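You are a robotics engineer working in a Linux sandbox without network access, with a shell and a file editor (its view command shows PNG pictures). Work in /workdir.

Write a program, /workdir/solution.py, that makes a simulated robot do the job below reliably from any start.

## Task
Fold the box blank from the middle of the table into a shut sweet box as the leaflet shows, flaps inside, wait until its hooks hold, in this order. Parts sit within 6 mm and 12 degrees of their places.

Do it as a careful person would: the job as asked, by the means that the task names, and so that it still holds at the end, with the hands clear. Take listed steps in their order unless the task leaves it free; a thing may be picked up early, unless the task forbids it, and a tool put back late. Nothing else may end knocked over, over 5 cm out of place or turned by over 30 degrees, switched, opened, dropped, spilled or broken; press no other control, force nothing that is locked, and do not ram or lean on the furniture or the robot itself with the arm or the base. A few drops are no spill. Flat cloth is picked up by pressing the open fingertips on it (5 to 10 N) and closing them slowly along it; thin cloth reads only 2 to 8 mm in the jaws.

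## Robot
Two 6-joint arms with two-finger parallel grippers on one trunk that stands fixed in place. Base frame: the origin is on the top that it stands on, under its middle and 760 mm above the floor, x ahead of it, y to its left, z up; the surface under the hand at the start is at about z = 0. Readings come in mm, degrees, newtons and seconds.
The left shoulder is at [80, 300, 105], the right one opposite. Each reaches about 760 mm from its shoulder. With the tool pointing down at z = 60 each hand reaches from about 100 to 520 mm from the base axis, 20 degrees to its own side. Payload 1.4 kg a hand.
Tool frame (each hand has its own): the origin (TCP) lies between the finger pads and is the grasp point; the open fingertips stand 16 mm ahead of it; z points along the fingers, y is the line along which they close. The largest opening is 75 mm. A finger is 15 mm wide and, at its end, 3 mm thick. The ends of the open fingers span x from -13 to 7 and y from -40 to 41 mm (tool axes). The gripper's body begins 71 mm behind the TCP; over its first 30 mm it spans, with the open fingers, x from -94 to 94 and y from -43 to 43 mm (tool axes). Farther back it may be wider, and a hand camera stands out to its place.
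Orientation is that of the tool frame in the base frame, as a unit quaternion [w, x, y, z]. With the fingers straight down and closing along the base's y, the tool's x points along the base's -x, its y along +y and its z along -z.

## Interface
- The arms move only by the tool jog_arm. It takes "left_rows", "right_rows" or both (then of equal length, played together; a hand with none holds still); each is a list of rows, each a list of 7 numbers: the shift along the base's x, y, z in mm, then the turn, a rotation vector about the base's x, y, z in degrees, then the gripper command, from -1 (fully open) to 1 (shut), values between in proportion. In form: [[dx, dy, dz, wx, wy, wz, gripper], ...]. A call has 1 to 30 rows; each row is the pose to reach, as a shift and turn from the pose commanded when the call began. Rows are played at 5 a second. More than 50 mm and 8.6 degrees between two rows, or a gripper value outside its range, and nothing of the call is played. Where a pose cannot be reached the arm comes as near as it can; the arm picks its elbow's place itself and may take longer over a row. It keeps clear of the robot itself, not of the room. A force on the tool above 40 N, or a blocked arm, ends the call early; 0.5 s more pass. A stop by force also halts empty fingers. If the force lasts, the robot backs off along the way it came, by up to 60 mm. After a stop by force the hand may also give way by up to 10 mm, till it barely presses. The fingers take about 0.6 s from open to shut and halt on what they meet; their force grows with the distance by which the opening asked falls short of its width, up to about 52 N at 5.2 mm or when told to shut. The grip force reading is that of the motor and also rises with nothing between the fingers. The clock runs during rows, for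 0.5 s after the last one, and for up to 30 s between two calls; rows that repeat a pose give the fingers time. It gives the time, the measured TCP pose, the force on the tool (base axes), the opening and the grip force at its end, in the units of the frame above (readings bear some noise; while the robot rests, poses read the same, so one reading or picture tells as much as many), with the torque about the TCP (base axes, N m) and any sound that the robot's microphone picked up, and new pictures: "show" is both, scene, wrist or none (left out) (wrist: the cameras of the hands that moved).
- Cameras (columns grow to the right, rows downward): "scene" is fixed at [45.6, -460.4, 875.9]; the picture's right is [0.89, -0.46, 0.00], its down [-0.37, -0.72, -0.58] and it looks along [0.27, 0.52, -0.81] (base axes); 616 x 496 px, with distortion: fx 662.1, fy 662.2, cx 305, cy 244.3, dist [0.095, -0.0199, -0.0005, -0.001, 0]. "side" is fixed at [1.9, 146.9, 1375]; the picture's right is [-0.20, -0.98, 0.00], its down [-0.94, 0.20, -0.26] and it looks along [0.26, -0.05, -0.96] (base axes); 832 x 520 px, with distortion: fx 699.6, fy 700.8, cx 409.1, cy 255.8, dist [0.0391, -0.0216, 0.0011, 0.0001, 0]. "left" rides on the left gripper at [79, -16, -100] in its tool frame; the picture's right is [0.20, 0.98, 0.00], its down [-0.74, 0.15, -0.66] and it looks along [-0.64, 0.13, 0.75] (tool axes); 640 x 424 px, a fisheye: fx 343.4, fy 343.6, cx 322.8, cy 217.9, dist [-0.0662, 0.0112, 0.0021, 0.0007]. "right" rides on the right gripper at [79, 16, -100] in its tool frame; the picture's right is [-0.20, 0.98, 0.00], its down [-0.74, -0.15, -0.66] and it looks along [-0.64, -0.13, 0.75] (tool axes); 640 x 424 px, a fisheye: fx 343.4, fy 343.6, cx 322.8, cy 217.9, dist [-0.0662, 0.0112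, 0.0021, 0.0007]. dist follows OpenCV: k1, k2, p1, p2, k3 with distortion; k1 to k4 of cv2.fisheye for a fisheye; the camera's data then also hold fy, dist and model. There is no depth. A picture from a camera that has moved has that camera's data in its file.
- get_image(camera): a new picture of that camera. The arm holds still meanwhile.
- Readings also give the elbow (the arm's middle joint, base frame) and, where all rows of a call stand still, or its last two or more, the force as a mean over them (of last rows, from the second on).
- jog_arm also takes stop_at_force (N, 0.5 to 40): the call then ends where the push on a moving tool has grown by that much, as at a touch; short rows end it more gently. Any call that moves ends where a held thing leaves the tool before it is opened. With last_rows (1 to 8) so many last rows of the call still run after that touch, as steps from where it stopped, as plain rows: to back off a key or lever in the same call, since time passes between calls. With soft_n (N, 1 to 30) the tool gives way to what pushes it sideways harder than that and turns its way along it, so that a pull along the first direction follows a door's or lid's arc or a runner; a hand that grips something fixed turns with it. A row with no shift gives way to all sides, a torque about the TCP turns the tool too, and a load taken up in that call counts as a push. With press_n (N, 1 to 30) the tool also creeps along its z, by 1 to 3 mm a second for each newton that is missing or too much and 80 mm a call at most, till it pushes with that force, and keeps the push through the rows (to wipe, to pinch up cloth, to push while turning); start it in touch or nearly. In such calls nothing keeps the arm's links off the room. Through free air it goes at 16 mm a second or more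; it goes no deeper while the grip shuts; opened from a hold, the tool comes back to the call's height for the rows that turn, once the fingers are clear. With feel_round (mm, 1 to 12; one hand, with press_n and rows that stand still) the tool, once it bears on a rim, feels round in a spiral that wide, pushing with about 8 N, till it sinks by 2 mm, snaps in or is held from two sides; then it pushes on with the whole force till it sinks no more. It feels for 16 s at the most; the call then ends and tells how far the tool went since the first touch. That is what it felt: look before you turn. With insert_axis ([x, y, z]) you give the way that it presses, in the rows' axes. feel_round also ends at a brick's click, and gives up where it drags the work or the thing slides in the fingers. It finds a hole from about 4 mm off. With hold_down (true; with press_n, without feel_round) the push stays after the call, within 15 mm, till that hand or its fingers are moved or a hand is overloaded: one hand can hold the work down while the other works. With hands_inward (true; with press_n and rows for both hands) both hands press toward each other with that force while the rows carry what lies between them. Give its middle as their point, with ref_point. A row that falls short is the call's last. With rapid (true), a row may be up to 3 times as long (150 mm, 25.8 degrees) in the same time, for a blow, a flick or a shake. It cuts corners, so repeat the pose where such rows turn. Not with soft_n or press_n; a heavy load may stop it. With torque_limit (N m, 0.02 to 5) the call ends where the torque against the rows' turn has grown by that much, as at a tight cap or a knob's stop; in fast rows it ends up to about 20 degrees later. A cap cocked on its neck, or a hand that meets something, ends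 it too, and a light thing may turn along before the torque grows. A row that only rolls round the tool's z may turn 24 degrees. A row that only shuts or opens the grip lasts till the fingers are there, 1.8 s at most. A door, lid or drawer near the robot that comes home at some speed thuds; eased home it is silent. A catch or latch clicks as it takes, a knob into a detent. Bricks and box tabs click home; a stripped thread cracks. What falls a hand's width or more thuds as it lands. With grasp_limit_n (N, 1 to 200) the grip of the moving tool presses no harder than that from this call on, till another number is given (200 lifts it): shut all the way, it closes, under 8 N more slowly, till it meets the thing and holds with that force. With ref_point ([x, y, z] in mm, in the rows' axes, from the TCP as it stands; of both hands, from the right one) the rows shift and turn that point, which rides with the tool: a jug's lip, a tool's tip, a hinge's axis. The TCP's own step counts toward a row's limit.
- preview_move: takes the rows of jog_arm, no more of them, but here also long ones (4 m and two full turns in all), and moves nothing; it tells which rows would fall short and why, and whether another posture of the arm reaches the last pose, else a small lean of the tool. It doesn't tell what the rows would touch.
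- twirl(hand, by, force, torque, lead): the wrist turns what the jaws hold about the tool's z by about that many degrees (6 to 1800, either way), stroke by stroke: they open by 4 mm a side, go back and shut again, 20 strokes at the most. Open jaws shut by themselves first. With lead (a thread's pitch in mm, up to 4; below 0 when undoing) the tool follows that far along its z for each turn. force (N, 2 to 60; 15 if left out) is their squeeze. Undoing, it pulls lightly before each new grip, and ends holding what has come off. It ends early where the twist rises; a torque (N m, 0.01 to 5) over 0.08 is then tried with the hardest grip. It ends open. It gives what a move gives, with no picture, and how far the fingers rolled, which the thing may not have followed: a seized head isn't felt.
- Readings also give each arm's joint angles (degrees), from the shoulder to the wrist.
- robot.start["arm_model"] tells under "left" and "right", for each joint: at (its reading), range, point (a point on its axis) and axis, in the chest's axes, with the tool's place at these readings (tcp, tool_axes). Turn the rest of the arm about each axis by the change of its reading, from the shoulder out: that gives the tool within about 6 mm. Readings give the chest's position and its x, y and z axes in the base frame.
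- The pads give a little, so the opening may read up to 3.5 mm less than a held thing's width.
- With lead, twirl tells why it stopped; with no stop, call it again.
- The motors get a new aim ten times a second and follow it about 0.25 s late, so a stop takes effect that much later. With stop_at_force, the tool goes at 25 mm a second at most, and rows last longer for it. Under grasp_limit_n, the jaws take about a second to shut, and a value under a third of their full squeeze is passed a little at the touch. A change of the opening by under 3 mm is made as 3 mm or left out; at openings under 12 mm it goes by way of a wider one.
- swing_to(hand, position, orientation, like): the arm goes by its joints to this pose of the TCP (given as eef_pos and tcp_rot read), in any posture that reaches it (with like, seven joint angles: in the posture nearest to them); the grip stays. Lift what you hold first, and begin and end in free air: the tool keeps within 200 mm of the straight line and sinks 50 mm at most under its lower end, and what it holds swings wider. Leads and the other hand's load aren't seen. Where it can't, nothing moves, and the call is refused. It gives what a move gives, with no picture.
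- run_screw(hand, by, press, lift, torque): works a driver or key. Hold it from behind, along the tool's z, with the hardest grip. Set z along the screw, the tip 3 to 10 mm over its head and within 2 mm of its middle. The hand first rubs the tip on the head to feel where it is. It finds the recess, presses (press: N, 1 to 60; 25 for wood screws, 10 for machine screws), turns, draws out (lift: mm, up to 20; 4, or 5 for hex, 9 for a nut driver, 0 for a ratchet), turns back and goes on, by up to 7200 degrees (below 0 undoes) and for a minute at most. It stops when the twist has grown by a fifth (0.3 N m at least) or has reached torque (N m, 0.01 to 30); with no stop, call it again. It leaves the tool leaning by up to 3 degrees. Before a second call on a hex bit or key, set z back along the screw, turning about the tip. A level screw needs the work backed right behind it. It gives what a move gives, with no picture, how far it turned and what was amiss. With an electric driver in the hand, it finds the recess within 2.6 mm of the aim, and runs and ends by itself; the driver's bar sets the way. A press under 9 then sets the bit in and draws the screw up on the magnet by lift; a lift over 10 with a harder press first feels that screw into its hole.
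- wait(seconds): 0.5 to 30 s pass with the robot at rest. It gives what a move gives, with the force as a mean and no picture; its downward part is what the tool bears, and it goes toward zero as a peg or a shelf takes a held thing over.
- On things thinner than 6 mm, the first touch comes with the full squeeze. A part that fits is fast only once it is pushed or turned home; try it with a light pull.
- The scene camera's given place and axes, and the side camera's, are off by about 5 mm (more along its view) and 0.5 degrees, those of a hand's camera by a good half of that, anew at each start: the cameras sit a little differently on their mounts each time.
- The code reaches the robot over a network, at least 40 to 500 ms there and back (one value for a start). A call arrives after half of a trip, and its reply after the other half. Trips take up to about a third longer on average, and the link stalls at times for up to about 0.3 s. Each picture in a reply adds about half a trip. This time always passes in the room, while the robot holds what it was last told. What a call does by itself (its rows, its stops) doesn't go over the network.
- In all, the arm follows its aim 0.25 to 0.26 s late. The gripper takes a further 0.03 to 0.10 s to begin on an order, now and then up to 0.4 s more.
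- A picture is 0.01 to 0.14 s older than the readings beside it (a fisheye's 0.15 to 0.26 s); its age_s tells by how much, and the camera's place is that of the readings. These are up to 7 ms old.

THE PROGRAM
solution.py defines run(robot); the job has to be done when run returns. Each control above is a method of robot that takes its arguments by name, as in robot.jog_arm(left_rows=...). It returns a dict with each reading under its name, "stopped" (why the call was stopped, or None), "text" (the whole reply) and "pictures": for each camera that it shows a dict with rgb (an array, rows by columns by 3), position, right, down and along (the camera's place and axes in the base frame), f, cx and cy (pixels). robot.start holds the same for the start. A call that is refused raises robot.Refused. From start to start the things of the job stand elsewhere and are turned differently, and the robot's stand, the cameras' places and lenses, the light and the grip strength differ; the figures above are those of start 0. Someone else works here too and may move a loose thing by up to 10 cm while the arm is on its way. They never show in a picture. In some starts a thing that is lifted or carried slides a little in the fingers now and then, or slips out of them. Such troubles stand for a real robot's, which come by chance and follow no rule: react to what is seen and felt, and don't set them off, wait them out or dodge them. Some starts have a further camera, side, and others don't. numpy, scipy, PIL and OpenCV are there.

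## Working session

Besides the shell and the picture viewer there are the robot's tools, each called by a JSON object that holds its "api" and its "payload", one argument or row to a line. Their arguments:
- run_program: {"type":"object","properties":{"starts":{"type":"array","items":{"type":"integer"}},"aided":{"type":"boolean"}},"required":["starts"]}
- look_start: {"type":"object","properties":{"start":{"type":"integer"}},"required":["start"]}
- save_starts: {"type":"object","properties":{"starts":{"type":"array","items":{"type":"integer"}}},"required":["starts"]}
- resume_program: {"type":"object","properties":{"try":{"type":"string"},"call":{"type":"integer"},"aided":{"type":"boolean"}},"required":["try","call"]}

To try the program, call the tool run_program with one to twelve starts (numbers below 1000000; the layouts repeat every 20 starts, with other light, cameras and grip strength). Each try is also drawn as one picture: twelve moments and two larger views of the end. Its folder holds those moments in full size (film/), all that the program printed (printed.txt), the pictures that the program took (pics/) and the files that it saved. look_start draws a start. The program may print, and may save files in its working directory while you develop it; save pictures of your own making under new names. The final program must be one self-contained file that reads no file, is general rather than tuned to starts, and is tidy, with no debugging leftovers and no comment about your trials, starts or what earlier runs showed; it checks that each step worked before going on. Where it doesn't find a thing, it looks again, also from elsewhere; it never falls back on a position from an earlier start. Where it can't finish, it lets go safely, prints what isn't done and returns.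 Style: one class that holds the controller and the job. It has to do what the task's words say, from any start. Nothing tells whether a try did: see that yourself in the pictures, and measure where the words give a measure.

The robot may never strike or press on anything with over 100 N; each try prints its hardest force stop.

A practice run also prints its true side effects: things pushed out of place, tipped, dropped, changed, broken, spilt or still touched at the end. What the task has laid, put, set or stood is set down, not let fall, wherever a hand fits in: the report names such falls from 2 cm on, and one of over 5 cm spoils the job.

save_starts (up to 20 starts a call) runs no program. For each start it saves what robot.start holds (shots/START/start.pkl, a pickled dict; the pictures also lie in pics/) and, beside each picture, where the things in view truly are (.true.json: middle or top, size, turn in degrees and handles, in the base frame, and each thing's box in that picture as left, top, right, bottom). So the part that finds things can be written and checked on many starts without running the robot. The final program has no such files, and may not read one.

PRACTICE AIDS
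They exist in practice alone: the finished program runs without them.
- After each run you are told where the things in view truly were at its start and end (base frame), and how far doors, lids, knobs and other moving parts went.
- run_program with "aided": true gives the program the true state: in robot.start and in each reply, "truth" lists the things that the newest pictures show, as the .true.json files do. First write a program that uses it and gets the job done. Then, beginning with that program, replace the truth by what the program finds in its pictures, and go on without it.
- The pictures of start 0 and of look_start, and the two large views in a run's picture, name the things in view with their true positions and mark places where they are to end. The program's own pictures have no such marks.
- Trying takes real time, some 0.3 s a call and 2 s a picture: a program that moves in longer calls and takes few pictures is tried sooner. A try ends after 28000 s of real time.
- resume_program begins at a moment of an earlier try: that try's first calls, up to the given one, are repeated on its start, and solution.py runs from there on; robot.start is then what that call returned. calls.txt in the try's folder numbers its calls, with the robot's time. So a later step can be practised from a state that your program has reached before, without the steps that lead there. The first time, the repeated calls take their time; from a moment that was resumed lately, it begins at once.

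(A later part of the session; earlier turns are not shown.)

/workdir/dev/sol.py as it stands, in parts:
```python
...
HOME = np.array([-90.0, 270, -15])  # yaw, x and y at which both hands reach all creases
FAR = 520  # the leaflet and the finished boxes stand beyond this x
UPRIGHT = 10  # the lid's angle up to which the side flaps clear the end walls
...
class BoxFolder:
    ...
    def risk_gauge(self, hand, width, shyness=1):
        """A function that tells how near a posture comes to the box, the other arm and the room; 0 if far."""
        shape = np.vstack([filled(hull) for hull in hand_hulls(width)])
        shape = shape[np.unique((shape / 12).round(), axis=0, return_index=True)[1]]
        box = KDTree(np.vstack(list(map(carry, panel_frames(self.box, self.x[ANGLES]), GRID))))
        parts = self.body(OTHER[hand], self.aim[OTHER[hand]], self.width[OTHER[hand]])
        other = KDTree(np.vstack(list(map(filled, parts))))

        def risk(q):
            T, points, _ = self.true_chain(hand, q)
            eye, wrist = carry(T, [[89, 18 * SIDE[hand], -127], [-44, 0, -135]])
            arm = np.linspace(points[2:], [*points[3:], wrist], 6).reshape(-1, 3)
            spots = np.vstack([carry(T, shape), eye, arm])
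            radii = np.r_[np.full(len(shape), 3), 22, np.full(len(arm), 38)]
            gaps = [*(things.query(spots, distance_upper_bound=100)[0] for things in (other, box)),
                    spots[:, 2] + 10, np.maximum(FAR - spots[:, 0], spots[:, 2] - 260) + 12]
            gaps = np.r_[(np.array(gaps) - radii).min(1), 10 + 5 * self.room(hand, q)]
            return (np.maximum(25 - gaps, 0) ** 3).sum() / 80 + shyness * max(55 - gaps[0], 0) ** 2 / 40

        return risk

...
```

```bash
cd /workdir; cat dev/full.py; echo ------; cat dev/inject.py; echo ------; cat tmp/d2.py; echo -----; cat tmp/lg.sh; echo -----; cat tmp/cmp.py; echo ----; cat tmp/ends.py; echo; echo ----; cat dev/harness.py
```

```text
import sys; sys.path.insert(0,'/workdir/dev')
from harness import *
class Dev(Harness,BoxFolder):
    def script(s): s.run()
def run(robot): start(Dev,robot)
------
import sys; sys.path.insert(0,'/workdir/dev')
from harness import *
STEPS='raise_walls hook_end fold_corner_tab fold_tuck_flap fold_side_flaps lower_lid tuck_in shut_lid'.split()
PLAYS=[32,14,25,7,7,9,7,5,11,4]
class Dev(Harness,BoxFolder):
    fuse=-1
    def script(s):
        rng=np.random.default_rng(int(abs(s.now['right_eef_pos'][2]*1000+s.now['left_eef_pos'][0]*10)))
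        s.plan={int(i):int(rng.integers(2,PLAYS[i]+1)) for i in rng.choice(10,3,replace=False,p=np.array([3,2,2.5,2,2,2,2,2,1.5,1])/20)}
        s.say('== PLAN',s.plan); s.run()
    def play(s,steps,hold=0):
        super().play(steps,hold); s.fuse-=1
        if s.fuse==0: raise Halt('INJECTED')
def wrap(n):
    def f(s,*a):
        s.fuse=s.plan.pop(s.done,-1)
        try: getattr(BoxFolder,n)(s,*a)
        finally: s.fuse=-1
    return f
for n in STEPS: setattr(Dev,n,wrap(n))
def run(robot): start(Dev,robot)
------
import sys; sys.path.insert(0,'/workdir/dev')
from replay import *
class D(Harness,BoxFolder): dry=True
for lid in (19,35):
    j=revive(D,'/workdir/tmp/again_052_start47286/st/after263.pkl'); j.frames=[]; j.x[ANGLES][PANEL['lid']]=lid
    try: j.reopen_lid()
    except Halt as e: print(e)
-----
#!/bin/bash
d=$(ls -d /workdir/runs/*_start$1 | tail -1); grep -v -E '^      \||heard' $d/full.txt | grep -E "${2:-.}" | sed -E 's/_run_code:88.//; s/(f|b)hook[RL]=[0-9()]+ ?//g; s/(end[RL]|front|back)=[0-9()]+ ?//g; s/:[0-9]+//g' | cut -c1-200
-----
"""compact per-run digest: only notable lines"""
import sys,re,glob
pat=sys.argv[1]; key=sys.argv[2] if len(sys.argv)>2 else None
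for d in sorted(glob.glob(f'/workdir/runs/{pat}')):
    L=[l.rstrip() for l in open(d+'/full.txt')]
    print('---',d.split('/')[-1])
    if key:
        for l in L:
            if l.startswith('==') and re.search(key,l): print(re.sub(r'_run_code:88/|:\d+/travel:\d+','',l[3:150]))
    else:
        seen=[(float(l.split()[3]),l.split()[1]) for l in L if l.startswith('==') and ' seen ' in l and 'HALT' not in l]
        print(' min seen',sorted(seen)[:3])
        for l in L:
            if 'HALT' in l or 'END' in l or l.startswith('    >') : print(' ',l[:200])
----
import sys,glob,cv2,numpy as np
ims=[]
for d in [d for p in sys.argv[1:] for d in sorted(glob.glob('runs/'+p))]:
    row=[]
    for f in sorted(glob.glob(d+'/pics/*.png'))[-4:]:
        im=cv2.imread(f)[10:290,130:510]; g=np.log(.5)/np.log(np.clip(im.mean()/255,.1,.5))
        row.append((255*(im/255)**g).astype(np.uint8))
    row=np.hstack(row); cv2.putText(row,d.split('start')[1],(4,24),0,.8,(0,255,255),2); ims.append(row)
cv2.imwrite('tmp/m.png',np.vstack(ims))

----
import os,sys,time,copy
from viz import *
from scipy.spatial import ConvexHull
def cyl(a,b,r,n=10):
    a,b=np.array(a,float),np.array(b,float); d=unit(b-a); e=unit(np.cross(d,[.3,.5,.8])); f=np.cross(d,e)
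    ring=[r*(e*cos(t)+f*sin(t)) for t in np.arange(n)*360/n]; return np.vstack([a+ring,b+ring])
def parts(j,hand,q,w):
    T,P,A=j.true_chain(hand,q); out=[('f' if i<6 else 'rack',carry(T,h)) for i,h in enumerate(hand_hulls(w))]
    y=-18 if hand=='left' else 18
    out.append(('motor',carry(T,cyl([-44,0,-116],[-44,0,-200],32))))
    out.append(('cam',carry(T,np.array([89,y,-127])+19*BALL)))
    out.append(('stalk',carry(T,cyl([-12,0,-135],[89,y,-127],8,6))))
    out.append(('w5',cyl(P[4]+A[4]*15,P[4]-A[4]*70,34)))
    out.append(('w4',np.vstack([cyl(P[3]-A[3]*38,P[3]+A[3]*38,34),cyl(P[4]+A[4]*15,P[4]-A[4]*40,30)])))
    out.append(('fore',cyl(P[2],P[3],38))); out.append(('upper',cyl(P[1],P[2],36)))
    return out
def surf(H):
    f=np.linspace(0,1,6)[:,None,None]; s=ConvexHull(H).simplices; e=np.vstack([s[:,:2],s[:,1:],s[:,::2]])
    return (f*H[e[:,0]]+(1-f)*H[e[:,1]]).reshape(-1,3)
def sdist(H,X):
    eq=ConvexHull(H).equations; return (X@eq[:,:3].T+eq[:,3]).max(1).min()
def panel_pts():
    out=[]
    for i,P in enumerate(OUTLINE):
        g=np.mgrid[P[:,0].min():P[:,0].max():5,P[:,1].min():P[:,1].max():5].reshape(2,-1).T
        g=g[[cv2.pointPolygonTest(P.astype(np.float32),tuple(map(float,x)),False)>=0 for x in g]]
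        out.append(np.vstack([np.c_[g,np.zeros(len(g))],EDGE_PLACE[EDGE_PANEL==i]]))
    return out
PP=panel_pts()
POLE=cyl([0,0,0],[0,0,900],27); FOOT=cyl([0,0,0],[0,0,100],52)
PILE=np.array([[x,y,z] for x,y in ((420,218),(295,265),(215,345),(200,520),(540,520),(540,340)) for z in (-10,45)],float)
def clear(j,cfg,box=True,lim=12):
    """cfg {hand:(q,w)} -> {pair: distance} under lim"""
    out={}; H={h:parts(j,h,*cfg[h]) for h in HANDS}
    def put(k,d):
        if d<lim: out[k]=min(out.get(k,1e9),d)
    near=lambda a,b:np.maximum(a.min(0)-b.max(0),b.min(0)-a.max(0)).max()<lim
    F=panel_frames(j.box,j.x[ANGLES]); X=[carry(f,p) for f,p in zip(F,PP)]
    for h in HANDS:
        for n,a in H[h]:
            if n!='upper': put(f'{h[0]}.{n}/table',a[:,2].min())
            low=a[a[:,2]<260]
            if len(low): put(f'{h[0]}.{n}/FAR',520-low[:,0].max())
            if near(a,PILE): put(f'{h[0]}.{n}/PILE',sdist(PILE,surf(a)))
            for o in (POLE,FOOT):
                if near(a,o): put(f'{h[0]}.{n}/pole',sdist(o,surf(a)))
            if n in('f','rack','cam','motor'):
                for nm,o in (('base',cyl([60,300*(1 if h=='left' else -1),0],[60,300*(1 if h=='left' else -1),140],48)),H[h][-1]):
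                    if near(a,o): put(f'{h[0]}.{n}/{nm}',sdist(o,surf(a)))
            if box:
                for name,x in zip(PANELS,X):
                    if near(a,x): put(f'{h[0]}.{n}/{name}',sdist(a,x))
    for n,a in H['left']:
        for m,b in H['right']:
            if near(a,b): put(f'l.{n}/r.{m}',min(sdist(a,surf(b)),sdist(b,surf(a))))
    return out
def sketch(j,cfg=None,eye=(-1,-.5,.7),size=480,sc=1.1,text='',at=None):
    cfg=cfg or {h:(j.aim[h],j.width[h]) for h in HANDS}
    d=-unit(eye); r=unit(np.cross(d,[0,0,1])); dn=np.cross(d,r); R=np.array([r,dn,d]); c=carry(j.box,[0,0,80] if at is None else at)
    tris=[]
    for F,P,n in zip(panel_frames(j.box,j.x[ANGLES]),OUTLINE,PANELS):
        X=carry(F,np.c_[P,np.zeros(len(P))]); tris.append((X,(120,170,210) if n[:-1] not in('fhook','bhook','corner') else (90,140,230),True))
    for h in HANDS:
        for n,a in parts(j,h,*cfg[h]):
            hull=ConvexHull(a)
            for s,e in zip(hull.simplices,hull.equations):
                if e[:3]@d<0: tris.append((a[s],(200,120,90) if h=='left' else (110,180,110),False))
    im=np.full((size,size,3),245,np.uint8); Z=np.full((size,size),1e9); yy,xx=np.mgrid[:size,:size]
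    for X,col,edge in tris:
        Y=(X-c)@R.T*sc; p=Y[:,:2]+size/2; n=np.linalg.svd(Y-Y.mean(0))[2][2]
        if abs(n[2])<.02: continue
        m=np.zeros((size,size),np.uint8); cv2.fillPoly(m,[p.round().astype(np.int32)],1)
        if edge: cv2.polylines(m,[p.round().astype(np.int32)],True,2)
        z=Y[0,2]-((xx-p[0,0])*n[0]+(yy-p[0,1])*n[1])/n[2]; k=(m>0)&(z<Z); Z[k]=z[k]
        im[k]=np.array(col)*(.55+.45*abs(n@unit([.3,.5,.8]))); im[k&(m==2)]=30
    cv2.putText(im,text,(4,16),0,.5,(0,0,200),1); return im
def truth_state(r):
    T=[t for t in r.get('truth',[]) if -290<t['centre'][1]<270 and t['centre'][0]<515]
    b=[t for t in T if t['name']=='box blank']; out={TRUE[t['name']]:t['now'] for t in T if t['name'] in TRUE}
    return (b[0] if b else None),out
class DryRobot:
    Refused=RuntimeError
    def __init__(s): s.start=Fake(0).start
def who():
    f=sys._getframe(2); out=[]
    while f and len(out)<2:
        n=f.f_code.co_name
        if n not in('move','play','look','measure','script','run','start','<module>'): out.append(f'{n}:{f.f_lineno}')
        f=f.f_back
    return '/'.join(out[::-1])
class Harness:
    dry=False; n=0; frames=None; loud=False; boxcheck=True
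    def say(s,*a):
        t=' '.join(str(x) for x in a)
        if s.dry or s.loud and t.startswith('=='): print(t)
        if not s.dry: open('full.txt','a').write(t+'\n')
    def save(s):
        if not s.dry:
            os.makedirs('st',exist_ok=True)
            pickle.dump({k:v for k,v in s.__dict__.items() if k not in('robot','views','now','loud')}|{'now':{k:v for k,v in s.now.items() if k!='pictures'},'views':[]},open(f'st/{s.n}.pkl','wb'))
    def resume(s,run,n):
        s.__dict__.update(pickle.load(open(f'/workdir/runs/{run}/st/{n}.pkl','rb'))); s.views=[]
        s.x,s.P=s.x[:STATE].copy(),s.P[:STATE,:STATE].copy()
    def call(s,tool,**a):
        if s.dry: return
        s.save()
        r=super().call(tool,**a); s.n+=1
        if 'truth' in r:
            b,t=truth_state(r); s.tr=getattr(s,'tr',{})|t; s.fresh=t
            if b: s.tb=b
        if tool=='get_image': return r
        for l in r['text'].split('\n'):
            if l and not (l.startswith(('t:','left_','right_','chest')) or 'joints allow' in l): s.say('    >',l[:250])
        return r
    def changes(s):
        b=getattr(s,'tb',None); old=s.__dict__.setdefault('told',{}); new={k:v for k,v in getattr(s,'fresh',{}).items() if abs(v-old.get(k,999))>=2}; old.update(new)
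        return ('%d %d %d y%d t%d '%(*b['centre'],round((b['yaw']+270)%360-180),b['tilt']) if b else '')+' '.join(f'{k}={v:.0f}' for k,v in new.items())
    def play(s,steps,hold=0):
        if s.dry:
            N=max(map(len,steps.values())); worst={}
            for i in sorted({*range(0,N,2),N-1}):
                cfg={h:steps[h][min(i,len(steps[h])-1)] if h in steps else (s.aim[h],s.width[h]) for h in HANDS}
                for k,d in clear(s,cfg,box=s.boxcheck).items(): worst[k]=min(worst.get(k,99),d)
            for h in steps: s.aim[h],s.width[h]=steps[h][-1]
            mg=min(np.minimum(q-s.model[h]['range'][:,0],s.model[h]['range'][:,1]-q).min() for h in steps for q,_ in steps[h])
            s.time=getattr(s,'time',0)+(N+hold)*.2+.8
            print(f'{len(s.frames)} {who()} {"".join(h[0] for h in steps)} rows {N} margin {mg:.0f}',' '.join(f'{k}={d:.0f}' for k,d in sorted(worst.items(),key=lambda x:x[1])[:7]))
            s.snap(who()); return
        try: super().play(steps,hold)
        finally:
            s.say(f"== #{s.n} t={s.now['t']:.0f} {who()}",s.changes()); t='     '
            for h in steps:
                E=inv(s.box)@s.pose(h); A=inv(s.box)@s.aimed(h)
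                t+=f" | {h[0]} at {E[:3,3]} err {E[:3,3]-A[:3,3]} {rotvec(E[:3,:3]@A[:3,:3].T)} F {np.array(s.now[h+'_force'])@s.box[:3,:3]} w {s.now[h+'_width']}"
            s.say(t)
    def look(s,*c,**k):
        if s.dry: s.time=getattr(s,'time',0)+1.5; return
        super().look(*c,**k)
    def absorb(s,views,start=None):
        t=time.time(); q=super().absorb(views,start)
        if sys._getframe(1).f_code.co_name in('recognise','look_between_fingers'): return q
        os.makedirs('ov',exist_ok=True)
        for i,v in enumerate(views): cv2.imwrite(f"ov/{s.n:03d}_{i}{v['name']}.jpg",overlay(v,1,f'{q:.2f}'))
        sd=np.sqrt(np.diag(s.P))[ANGLES]; fresh=getattr(s,'fresh',{})
        s.say(f'#{s.n} look {tuple(v["name"] for v in views)} share {q:.2f} pose',s.x[POSE],'true',getattr(s,'tb',{}).get('centre'),' '.join(f"{n}={s.angle(n):.0f}"+(f"({s.tr[n]:.0f})" if n in fresh else '')+('?' if sd[i]>3 else '') for i,n in enumerate(PANELS) if i),f'{time.time()-t:.1f}s')
        off=' '.join(f'{n}={s.angle(n):.0f}({s.tr[n]:.0f})' for n in fresh if abs(s.angle(n)-s.tr[n])>5 and n!='fhookR')
        s.say(f'== #{s.n}   seen {q:.2f} {who()}',off)
        return q
    def views_around(s):
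        if not s.dry: return super().views_around()
        for heading in (40,85):
            for h in HANDS: s.overlook(h,heading)
    def look_between_fingers(s):
        if s.dry: return s.expect(3,sideL=95,sideR=95)
        super().look_between_fingers()
    def measure(s,*a):
        if not s.dry: super().measure(*a)
    def withdraw(s):
        e=sys.exc_info()[1]; s.say(f'== #{s.n} HALT step {s.done}: {e}')
        if s.dry or s.once: raise SystemExit
        super().withdraw()
    once=False
    def snap(s,text=''):
        if s.dry: s.frames.append((text,copy.deepcopy({k:getattr(s,k) for k in('x','aim','width')})))
    def shot(s,*cams):
        if s.dry: return
        os.makedirs('ov',exist_ok=True)
        for c in cams: cv2.imwrite(f'ov/{s.n+1:03d}_{c}.jpg',s.call('get_image',camera=c)['pictures'][c]['rgb'][...,::-1])
    def pose(s,h): return s.aimed(h) if s.dry else super().pose(h)
    def find(s,results):
        if not s.dry:
            super().find(results); return s.say(f'== #{s.n} FOUND done={s.done}',s.x[2:5])
        if s.prior is None: s.x[2:5]=eval(os.environ.get('AT','-90,270,-15')); s.x[ANGLES]=A0; s.prior=1
        s.views_around()

def start(cls,robot):
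    if 'arm_model' not in robot.start:
        j=cls(DryRobot()); j.robot=robot
    else: j=cls(robot)
    try: j.script()
    except Halt as e: j.say('== HALT',e); print('HALT',e)
    except SystemExit: pass
    j.say('== END',' '.join(f'{k}={v:.0f}' for k,v in getattr(j,'tr',{}).items()))
    j.save()
```

```bash
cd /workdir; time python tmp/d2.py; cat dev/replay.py
```

```text
0 reopen_lid:1153/travel:755 l rows 15 margin 13 
1 take:809/travel:755 r rows 11 margin 11 
2 reopen_lid:1154/take:811 r rows 5 margin 13 r.f/cornerR=6 r.f/lid=11
3 reopen_lid:1154/take:812 r rows 2 margin 13 r.f/tuck=-2 r.f/cornerR=5 r.rack/cornerR=5 r.rack/tuck=7 r.f/lid=8
4 reopen_lid:1155 l rows 8 margin 26 l.f/front=-2 r.f/tuck=-0 l.f/endL=1 l.f/fhookL=2 r.f/cornerR=5 r.rack/cornerR=5 r.rack/tuck=7
5 reopen_lid:1156/swing:820 r rows 8 margin 18 r.f/tuck=-4 l.f/front=-2 r.f/cornerR=-1 l.f/endL=1 l.f/fhookL=2 r.f/lid=5 r.rack/cornerR=8
6 reopen_lid:1157/swing:820 r rows 4 margin 34 l.f/front=-2 l.f/endL=1 r.f/tuck=2 l.f/fhookL=2 r.f/cornerR=9 r.rack/cornerR=9 r.rack/tuck=10
7 reopen_lid:1158/let_go:829 r rows 8 margin 34 l.f/front=-2 l.f/endL=1 l.f/fhookL=2 r.f/cornerR=5 r.f/lid=9 r.f/tuck=12
8 reopen_lid:1159 l rows 5 margin 28 l.f/front=6 l.f/endL=8 l.f/fhookL=9 r.f/cornerR=11
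9 overlook:857/travel:755 l rows 8 margin 7 r.f/cornerR=12
10 overlook:857/travel:755 r rows 15 margin 4 
11 overlook:857/travel:755 l rows 8 margin 7 
12 overlook:857/travel:755 r rows 5 margin 4 
0 reopen_lid:1153/travel:755 l rows 16 margin 13 l.rack/pole=-21 l.f/pole=-7
1 take:809/travel:755 r rows 11 margin 8 
2 reopen_lid:1154/take:811 r rows 5 margin 8 r.f/tuck=5 r.f/cornerR=7
3 reopen_lid:1154/take:812 r rows 2 margin 8 r.f/tuck=-2 r.f/cornerR=7 r.f/lid=8
4 reopen_lid:1155 l rows 8 margin 26 l.f/front=-2 r.f/tuck=-0 l.f/endL=1 l.f/fhookL=2 r.f/cornerR=5 r.rack/cornerR=5 r.rack/tuck=7
5 reopen_lid:1156/swing:820 r rows 10 margin 13 r.f/tuck=-2 l.f/front=-2 r.f/cornerR=-0 l.f/endL=1 l.f/fhookL=2 r.f/lid=6 r.rack/cornerR=10
6 reopen_lid:1157/swing:820 r rows 4 margin 34 l.f/front=-2 l.f/endL=1 r.f/tuck=2 l.f/fhookL=2 r.f/cornerR=9 r.rack/cornerR=9 r.rack/tuck=10
7 reopen_lid:1158/let_go:829 r rows 8 margin 34 l.f/front=-2 l.f/endL=1 l.f/fhookL=2 r.f/cornerR=5 r.f/lid=9 r.f/tuck=12
8 reopen_lid:1159 l rows 5 margin 28 l.f/front=6 l.f/endL=8 l.f/fhookL=9 r.f/cornerR=11
9 overlook:857/travel:755 l rows 8 margin 7 r.f/cornerR=12
10 overlook:857/travel:755 r rows 15 margin 4 
11 overlook:857/travel:755 l rows 8 margin 7 
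12 overlook:857/travel:755 r rows 5 margin 4 
"""offline replay of the looks of a run"""
import re,os
from harness import *
def pictures(run):
    d=f'/workdir/runs/{run}'; pics=[f for f in sorted(glob.glob(d+'/pics/*.png')) if not os.path.basename(f).startswith('000')]
    calls=[int(l.split()[0]) for l in open(d+'/calls.txt') if l.strip().endswith('get_image')]
    assert len(calls)==len(pics),(run,len(calls),len(pics))
    return dict(zip(calls,pics))
def looks(run):
    """yields (n, cams, picture files, state before, state after, log line)"""
    d=f'/workdir/runs/{run}'; pics=pictures(run)
    for l in open(d+'/full.txt'):
        m=re.match(r'#(\d+) look \((.*?)\) share',l)
        if not m: continue
        n=int(m.group(1)); cams=re.findall(r'\w+',m.group(2))[-2:]; fs=[pics[n-len(cams)+1+i] for i in range(len(cams))]
        assert all(c in f for c,f in zip(cams,fs)),(cams,fs)
        yield n,cams,fs,f'{d}/st/{n-1}.pkl',f'{d}/st/{n}.pkl',l
def revive(cls,f):
    j=cls.__new__(cls); j.__dict__.update(pickle.load(open(f,'rb'))); j.views=[]; return j
def view_at(j,run,n):
    """the view of get_image call n, made with the state of j"""
    f=pictures(run)[n]; now=j.now; j.now=revive(BoxFolder,f'/workdir/runs/{run}/st/{n}.pkl').now
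    v=j.make_view(f[:-4].split('_')[-1],load(f)); j.now=now; return v
real	0m6.926s
user	0m7.032s
sys	0m0.059s
```

```bash
cd /workdir; python - <<'E'
s=open('dev/sol.py').read()
old="""                    spots[:, 2] + 10, np.maximum(FAR - spots[:, 0], spots[:, 2] - 260) + 12]
"""
new="""                    spots[:, 2] + 10, np.maximum(FAR - spots[:, 0], spots[:, 2] - 260) + 12,
                    np.linalg.norm(spots[:, :2], axis=1) - TRUNK]
"""
assert old in s
s=s.replace(old,new)
old="FAR = 520  #"
s=s.replace(old,"TRUNK = 25  # the radius of the robot's trunk\nFAR = 520  #")
s=s.replace('how near a posture comes to the box, the other arm and the room; 0 if far.','how near a posture comes to the box, the robot itself and the room; 0 if far.')
open('dev/sol.py','w').write(s)
E
sed -i 's/for lid in (19,35)/for lid in (15,25,30,35,40,45)/' tmp/d2.py; python tmp/d2.py | grep -E '^(0|1|2|3) |reach|Halt'; cat tmp/dry.py; cat tmp/rt2.py | head -40
```

```text
0 reopen_lid:1155/travel:757 l rows 15 margin 13 
1 take:811/travel:757 r rows 11 margin 11 
2 reopen_lid:1156/take:813 r rows 5 margin 14 r.f/cornerR=5 r.f/lid=10
3 reopen_lid:1156/take:814 r rows 2 margin 14 r.f/tuck=-0 r.f/cornerR=5 r.rack/cornerR=5 r.rack/tuck=7 r.f/lid=7
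0 reopen_lid:1155/travel:757 l rows 17 margin 9 
1 take:811/travel:757 r rows 11 margin 11 
2 reopen_lid:1156/take:813 r rows 5 margin 11 r.f/cornerR=6 r.f/tuck=10 r.f/lid=11
3 reopen_lid:1156/take:814 r rows 2 margin 11 r.f/tuck=-3 r.f/cornerR=6 r.rack/cornerR=7 r.rack/tuck=7 r.f/lid=8
0 reopen_lid:1155/travel:757 l rows 18 margin 10 
1 take:811/travel:757 r rows 11 margin 10 
2 reopen_lid:1156/take:813 r rows 5 margin 10 r.f/cornerR=6 r.f/tuck=7 r.f/lid=12
3 reopen_lid:1156/take:814 r rows 2 margin 10 r.f/tuck=-1 r.f/cornerR=6 r.rack/cornerR=7 r.f/lid=8 r.rack/tuck=8
0 reopen_lid:1155/travel:757 l rows 18 margin 10 
1 take:811/travel:757 r rows 11 margin 8 
2 reopen_lid:1156/take:813 r rows 5 margin 8 r.f/tuck=5 r.f/cornerR=7
3 reopen_lid:1156/take:814 r rows 2 margin 8 r.f/tuck=-2 r.f/cornerR=7 r.f/lid=8
0 reopen_lid:1155/travel:757 l rows 18 margin 10 
1 take:811/travel:757 r rows 11 margin 5 
2 reopen_lid:1156/take:813 r rows 5 margin 7 r.f/tuck=2 r.f/cornerR=8
3 reopen_lid:1156/take:814 r rows 2 margin 7 r.f/tuck=-2 r.f/lid=8 r.f/cornerR=8
0 reopen_lid:1155/travel:757 l rows 15 margin 13 
the right hand cannot reach [ 214. -136.  146.]
import sys; sys.path.insert(0,'dev'); sys.path.insert(0,'.')
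from harness import *
import solution
j=solution.Dev(DryRobot()); j.dry=True; j.frames=[]
try: j.script()
except Halt as e: print('HALT',e)
except SystemExit: pass
print('time',j.time); pickle.dump(j.frames,open('tmp/frames.pkl','wb'))
"""re-plans the travels of logged runs; modelled clearances in the middle of the way"""
import sys; sys.path.insert(0,'/workdir/dev')
from replay import *
class D(Harness,BoxFolder):
    dry=True
    def play(s,steps,hold=0):
        s.took=time.time()-s.t0
        (h,way),=steps.items(); worst={}; C=[]
        qs=[s.aim[h]]+[q for q,_ in way]
        for i,(q,w) in enumerate([(s.aim[h],s.width[h])]+way):
            cfg={k:(q,w) if k==h else (s.aim[k],s.width[k]) for k in HANDS}
            C.append({k:d for k,d in clear(s,cfg,lim=25).items() if h[0]+'.' in k})
        def kind(k): return 'arm' if k.count('.')==2 else k.split('/')[1] if k.split('/')[1] not in PANELS else 'box'
        def mins(c):
            o={}
            for k,d in c.items(): o[kind(k)]=min(o.get(kind(k),(99,'')),(d,k))
            return o
        M=list(map(mins,C)); out=[]
        for g in {g for m in M for g in m}:
            d,k=min(m.get(g,(25,'')) for m in M); e=min(M[0].get(g,(25,))[0],M[-1].get(g,(25,))[0])
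            if d<e-3 and d<(22 if g=='arm' else 14): out.append(f'{k}={d:.0f}')
        s.result=len(way),out; raise SystemExit
tot=0;rows=0
for d in [d for p in sys.argv[1:] for d in sorted(glob.glob('runs/'+p))]:
    L=[l for l in open(d+'/full.txt') if l.startswith('== #')]; prev=0; print('--',d[5:])
    for l in L:
        n=int(l.split()[1][1:])
        if 'travel' in l and 'seen' not in l and 'HALT' not in l:
            j=revive(D,f'{d}/st/{prev}.pkl'); e=revive(D,f'{d}/st/{n}.pkl'); j.x=revive(D,f'{d}/st/{n-1}.pkl').x
            hs=[h for h in HANDS if abs(j.aim[h]-e.aim[h]).max()>.5]
            if len(hs)==1:
                h=hs[0]; j.t0=time.time()
                try: j.travel(h,j.true_chain(h,e.aim[h])[0],e.width[h])
                except SystemExit:
                    tot+=j.took; rows+=j.result[0]
                    if j.result[1]: print('  ',n,l.split()[3].split('/')[0],h[0],j.result[0],*j.result[1],f'{j.took:.1f}s')
                except Halt as x: print('  ',n,x)
        prev=n
print('plan time',round(tot),'rows',rows)
```

```bash
cd /workdir; cp dev/full.py solution.py; python tmp/dry.py | grep -vE 'margin [0-9]+ *$' | grep -E '=-[0-9]{2}|HALT|time|pole|PILE|FAR|l\.[a-z0-9]+/r\.' | cut -c1-200
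```

```text
18 raise_back:1018/take:813 r rows 7 margin 47 l.f/endL=-0 r.f/table=1 r.w5/FAR=3 r.f/sideR=7
19 raise_back:1018/take:814 r rows 2 margin 50 r.f/sideR=-0 l.f/endL=-0 r.w5/FAR=3 r.f/table=6
20 raise_walls:1005/raise_back:1019 l rows 1 margin 44 r.f/sideR=-0 r.w5/FAR=3 l.f/endL=6 r.f/table=11
21 raise_walls:1005/raise_back:1020 l rows 9 margin 46 l.f/table=-3 l.f/floor=-1 r.f/sideR=-0 l.f/endL=1 r.w5/FAR=3 r.f/table=11
34 hook_end:1102/travel:757 l rows 19 margin 13 l.cam/PILE=12
35 take:811/travel:757 r rows 15 margin 21 l.cam/PILE=12
36 hook_end:1103/take:813 r rows 6 margin 12 r.f/front=5 l.cam/PILE=12
37 hook_end:1103/take:814 r rows 1 margin 12 r.f/front=-3 r.rack/front=7 l.cam/PILE=12
38 hook_end:1104/swing:822 r rows 6 margin 15 r.f/front=-4 r.rack/front=5 l.cam/PILE=12
39 hook_end:1111/wipe_front_tab:1073 l rows 7 margin 31 r.f/front=-0 l.f/endL=4 r.rack/front=5 l.cam/PILE=5
41 hook_end:1111/wipe_front_tab:1076 l rows 8 margin 27 r.f/front=-0 l.rack/cornerL=2 l.cam/PILE=3 l.f/endL=5 r.rack/front=5 l.f/fhookL=7
== #0 HALT step 9: the crease "lid" is seen at 85 degrees only
time 338.50000000000057
```

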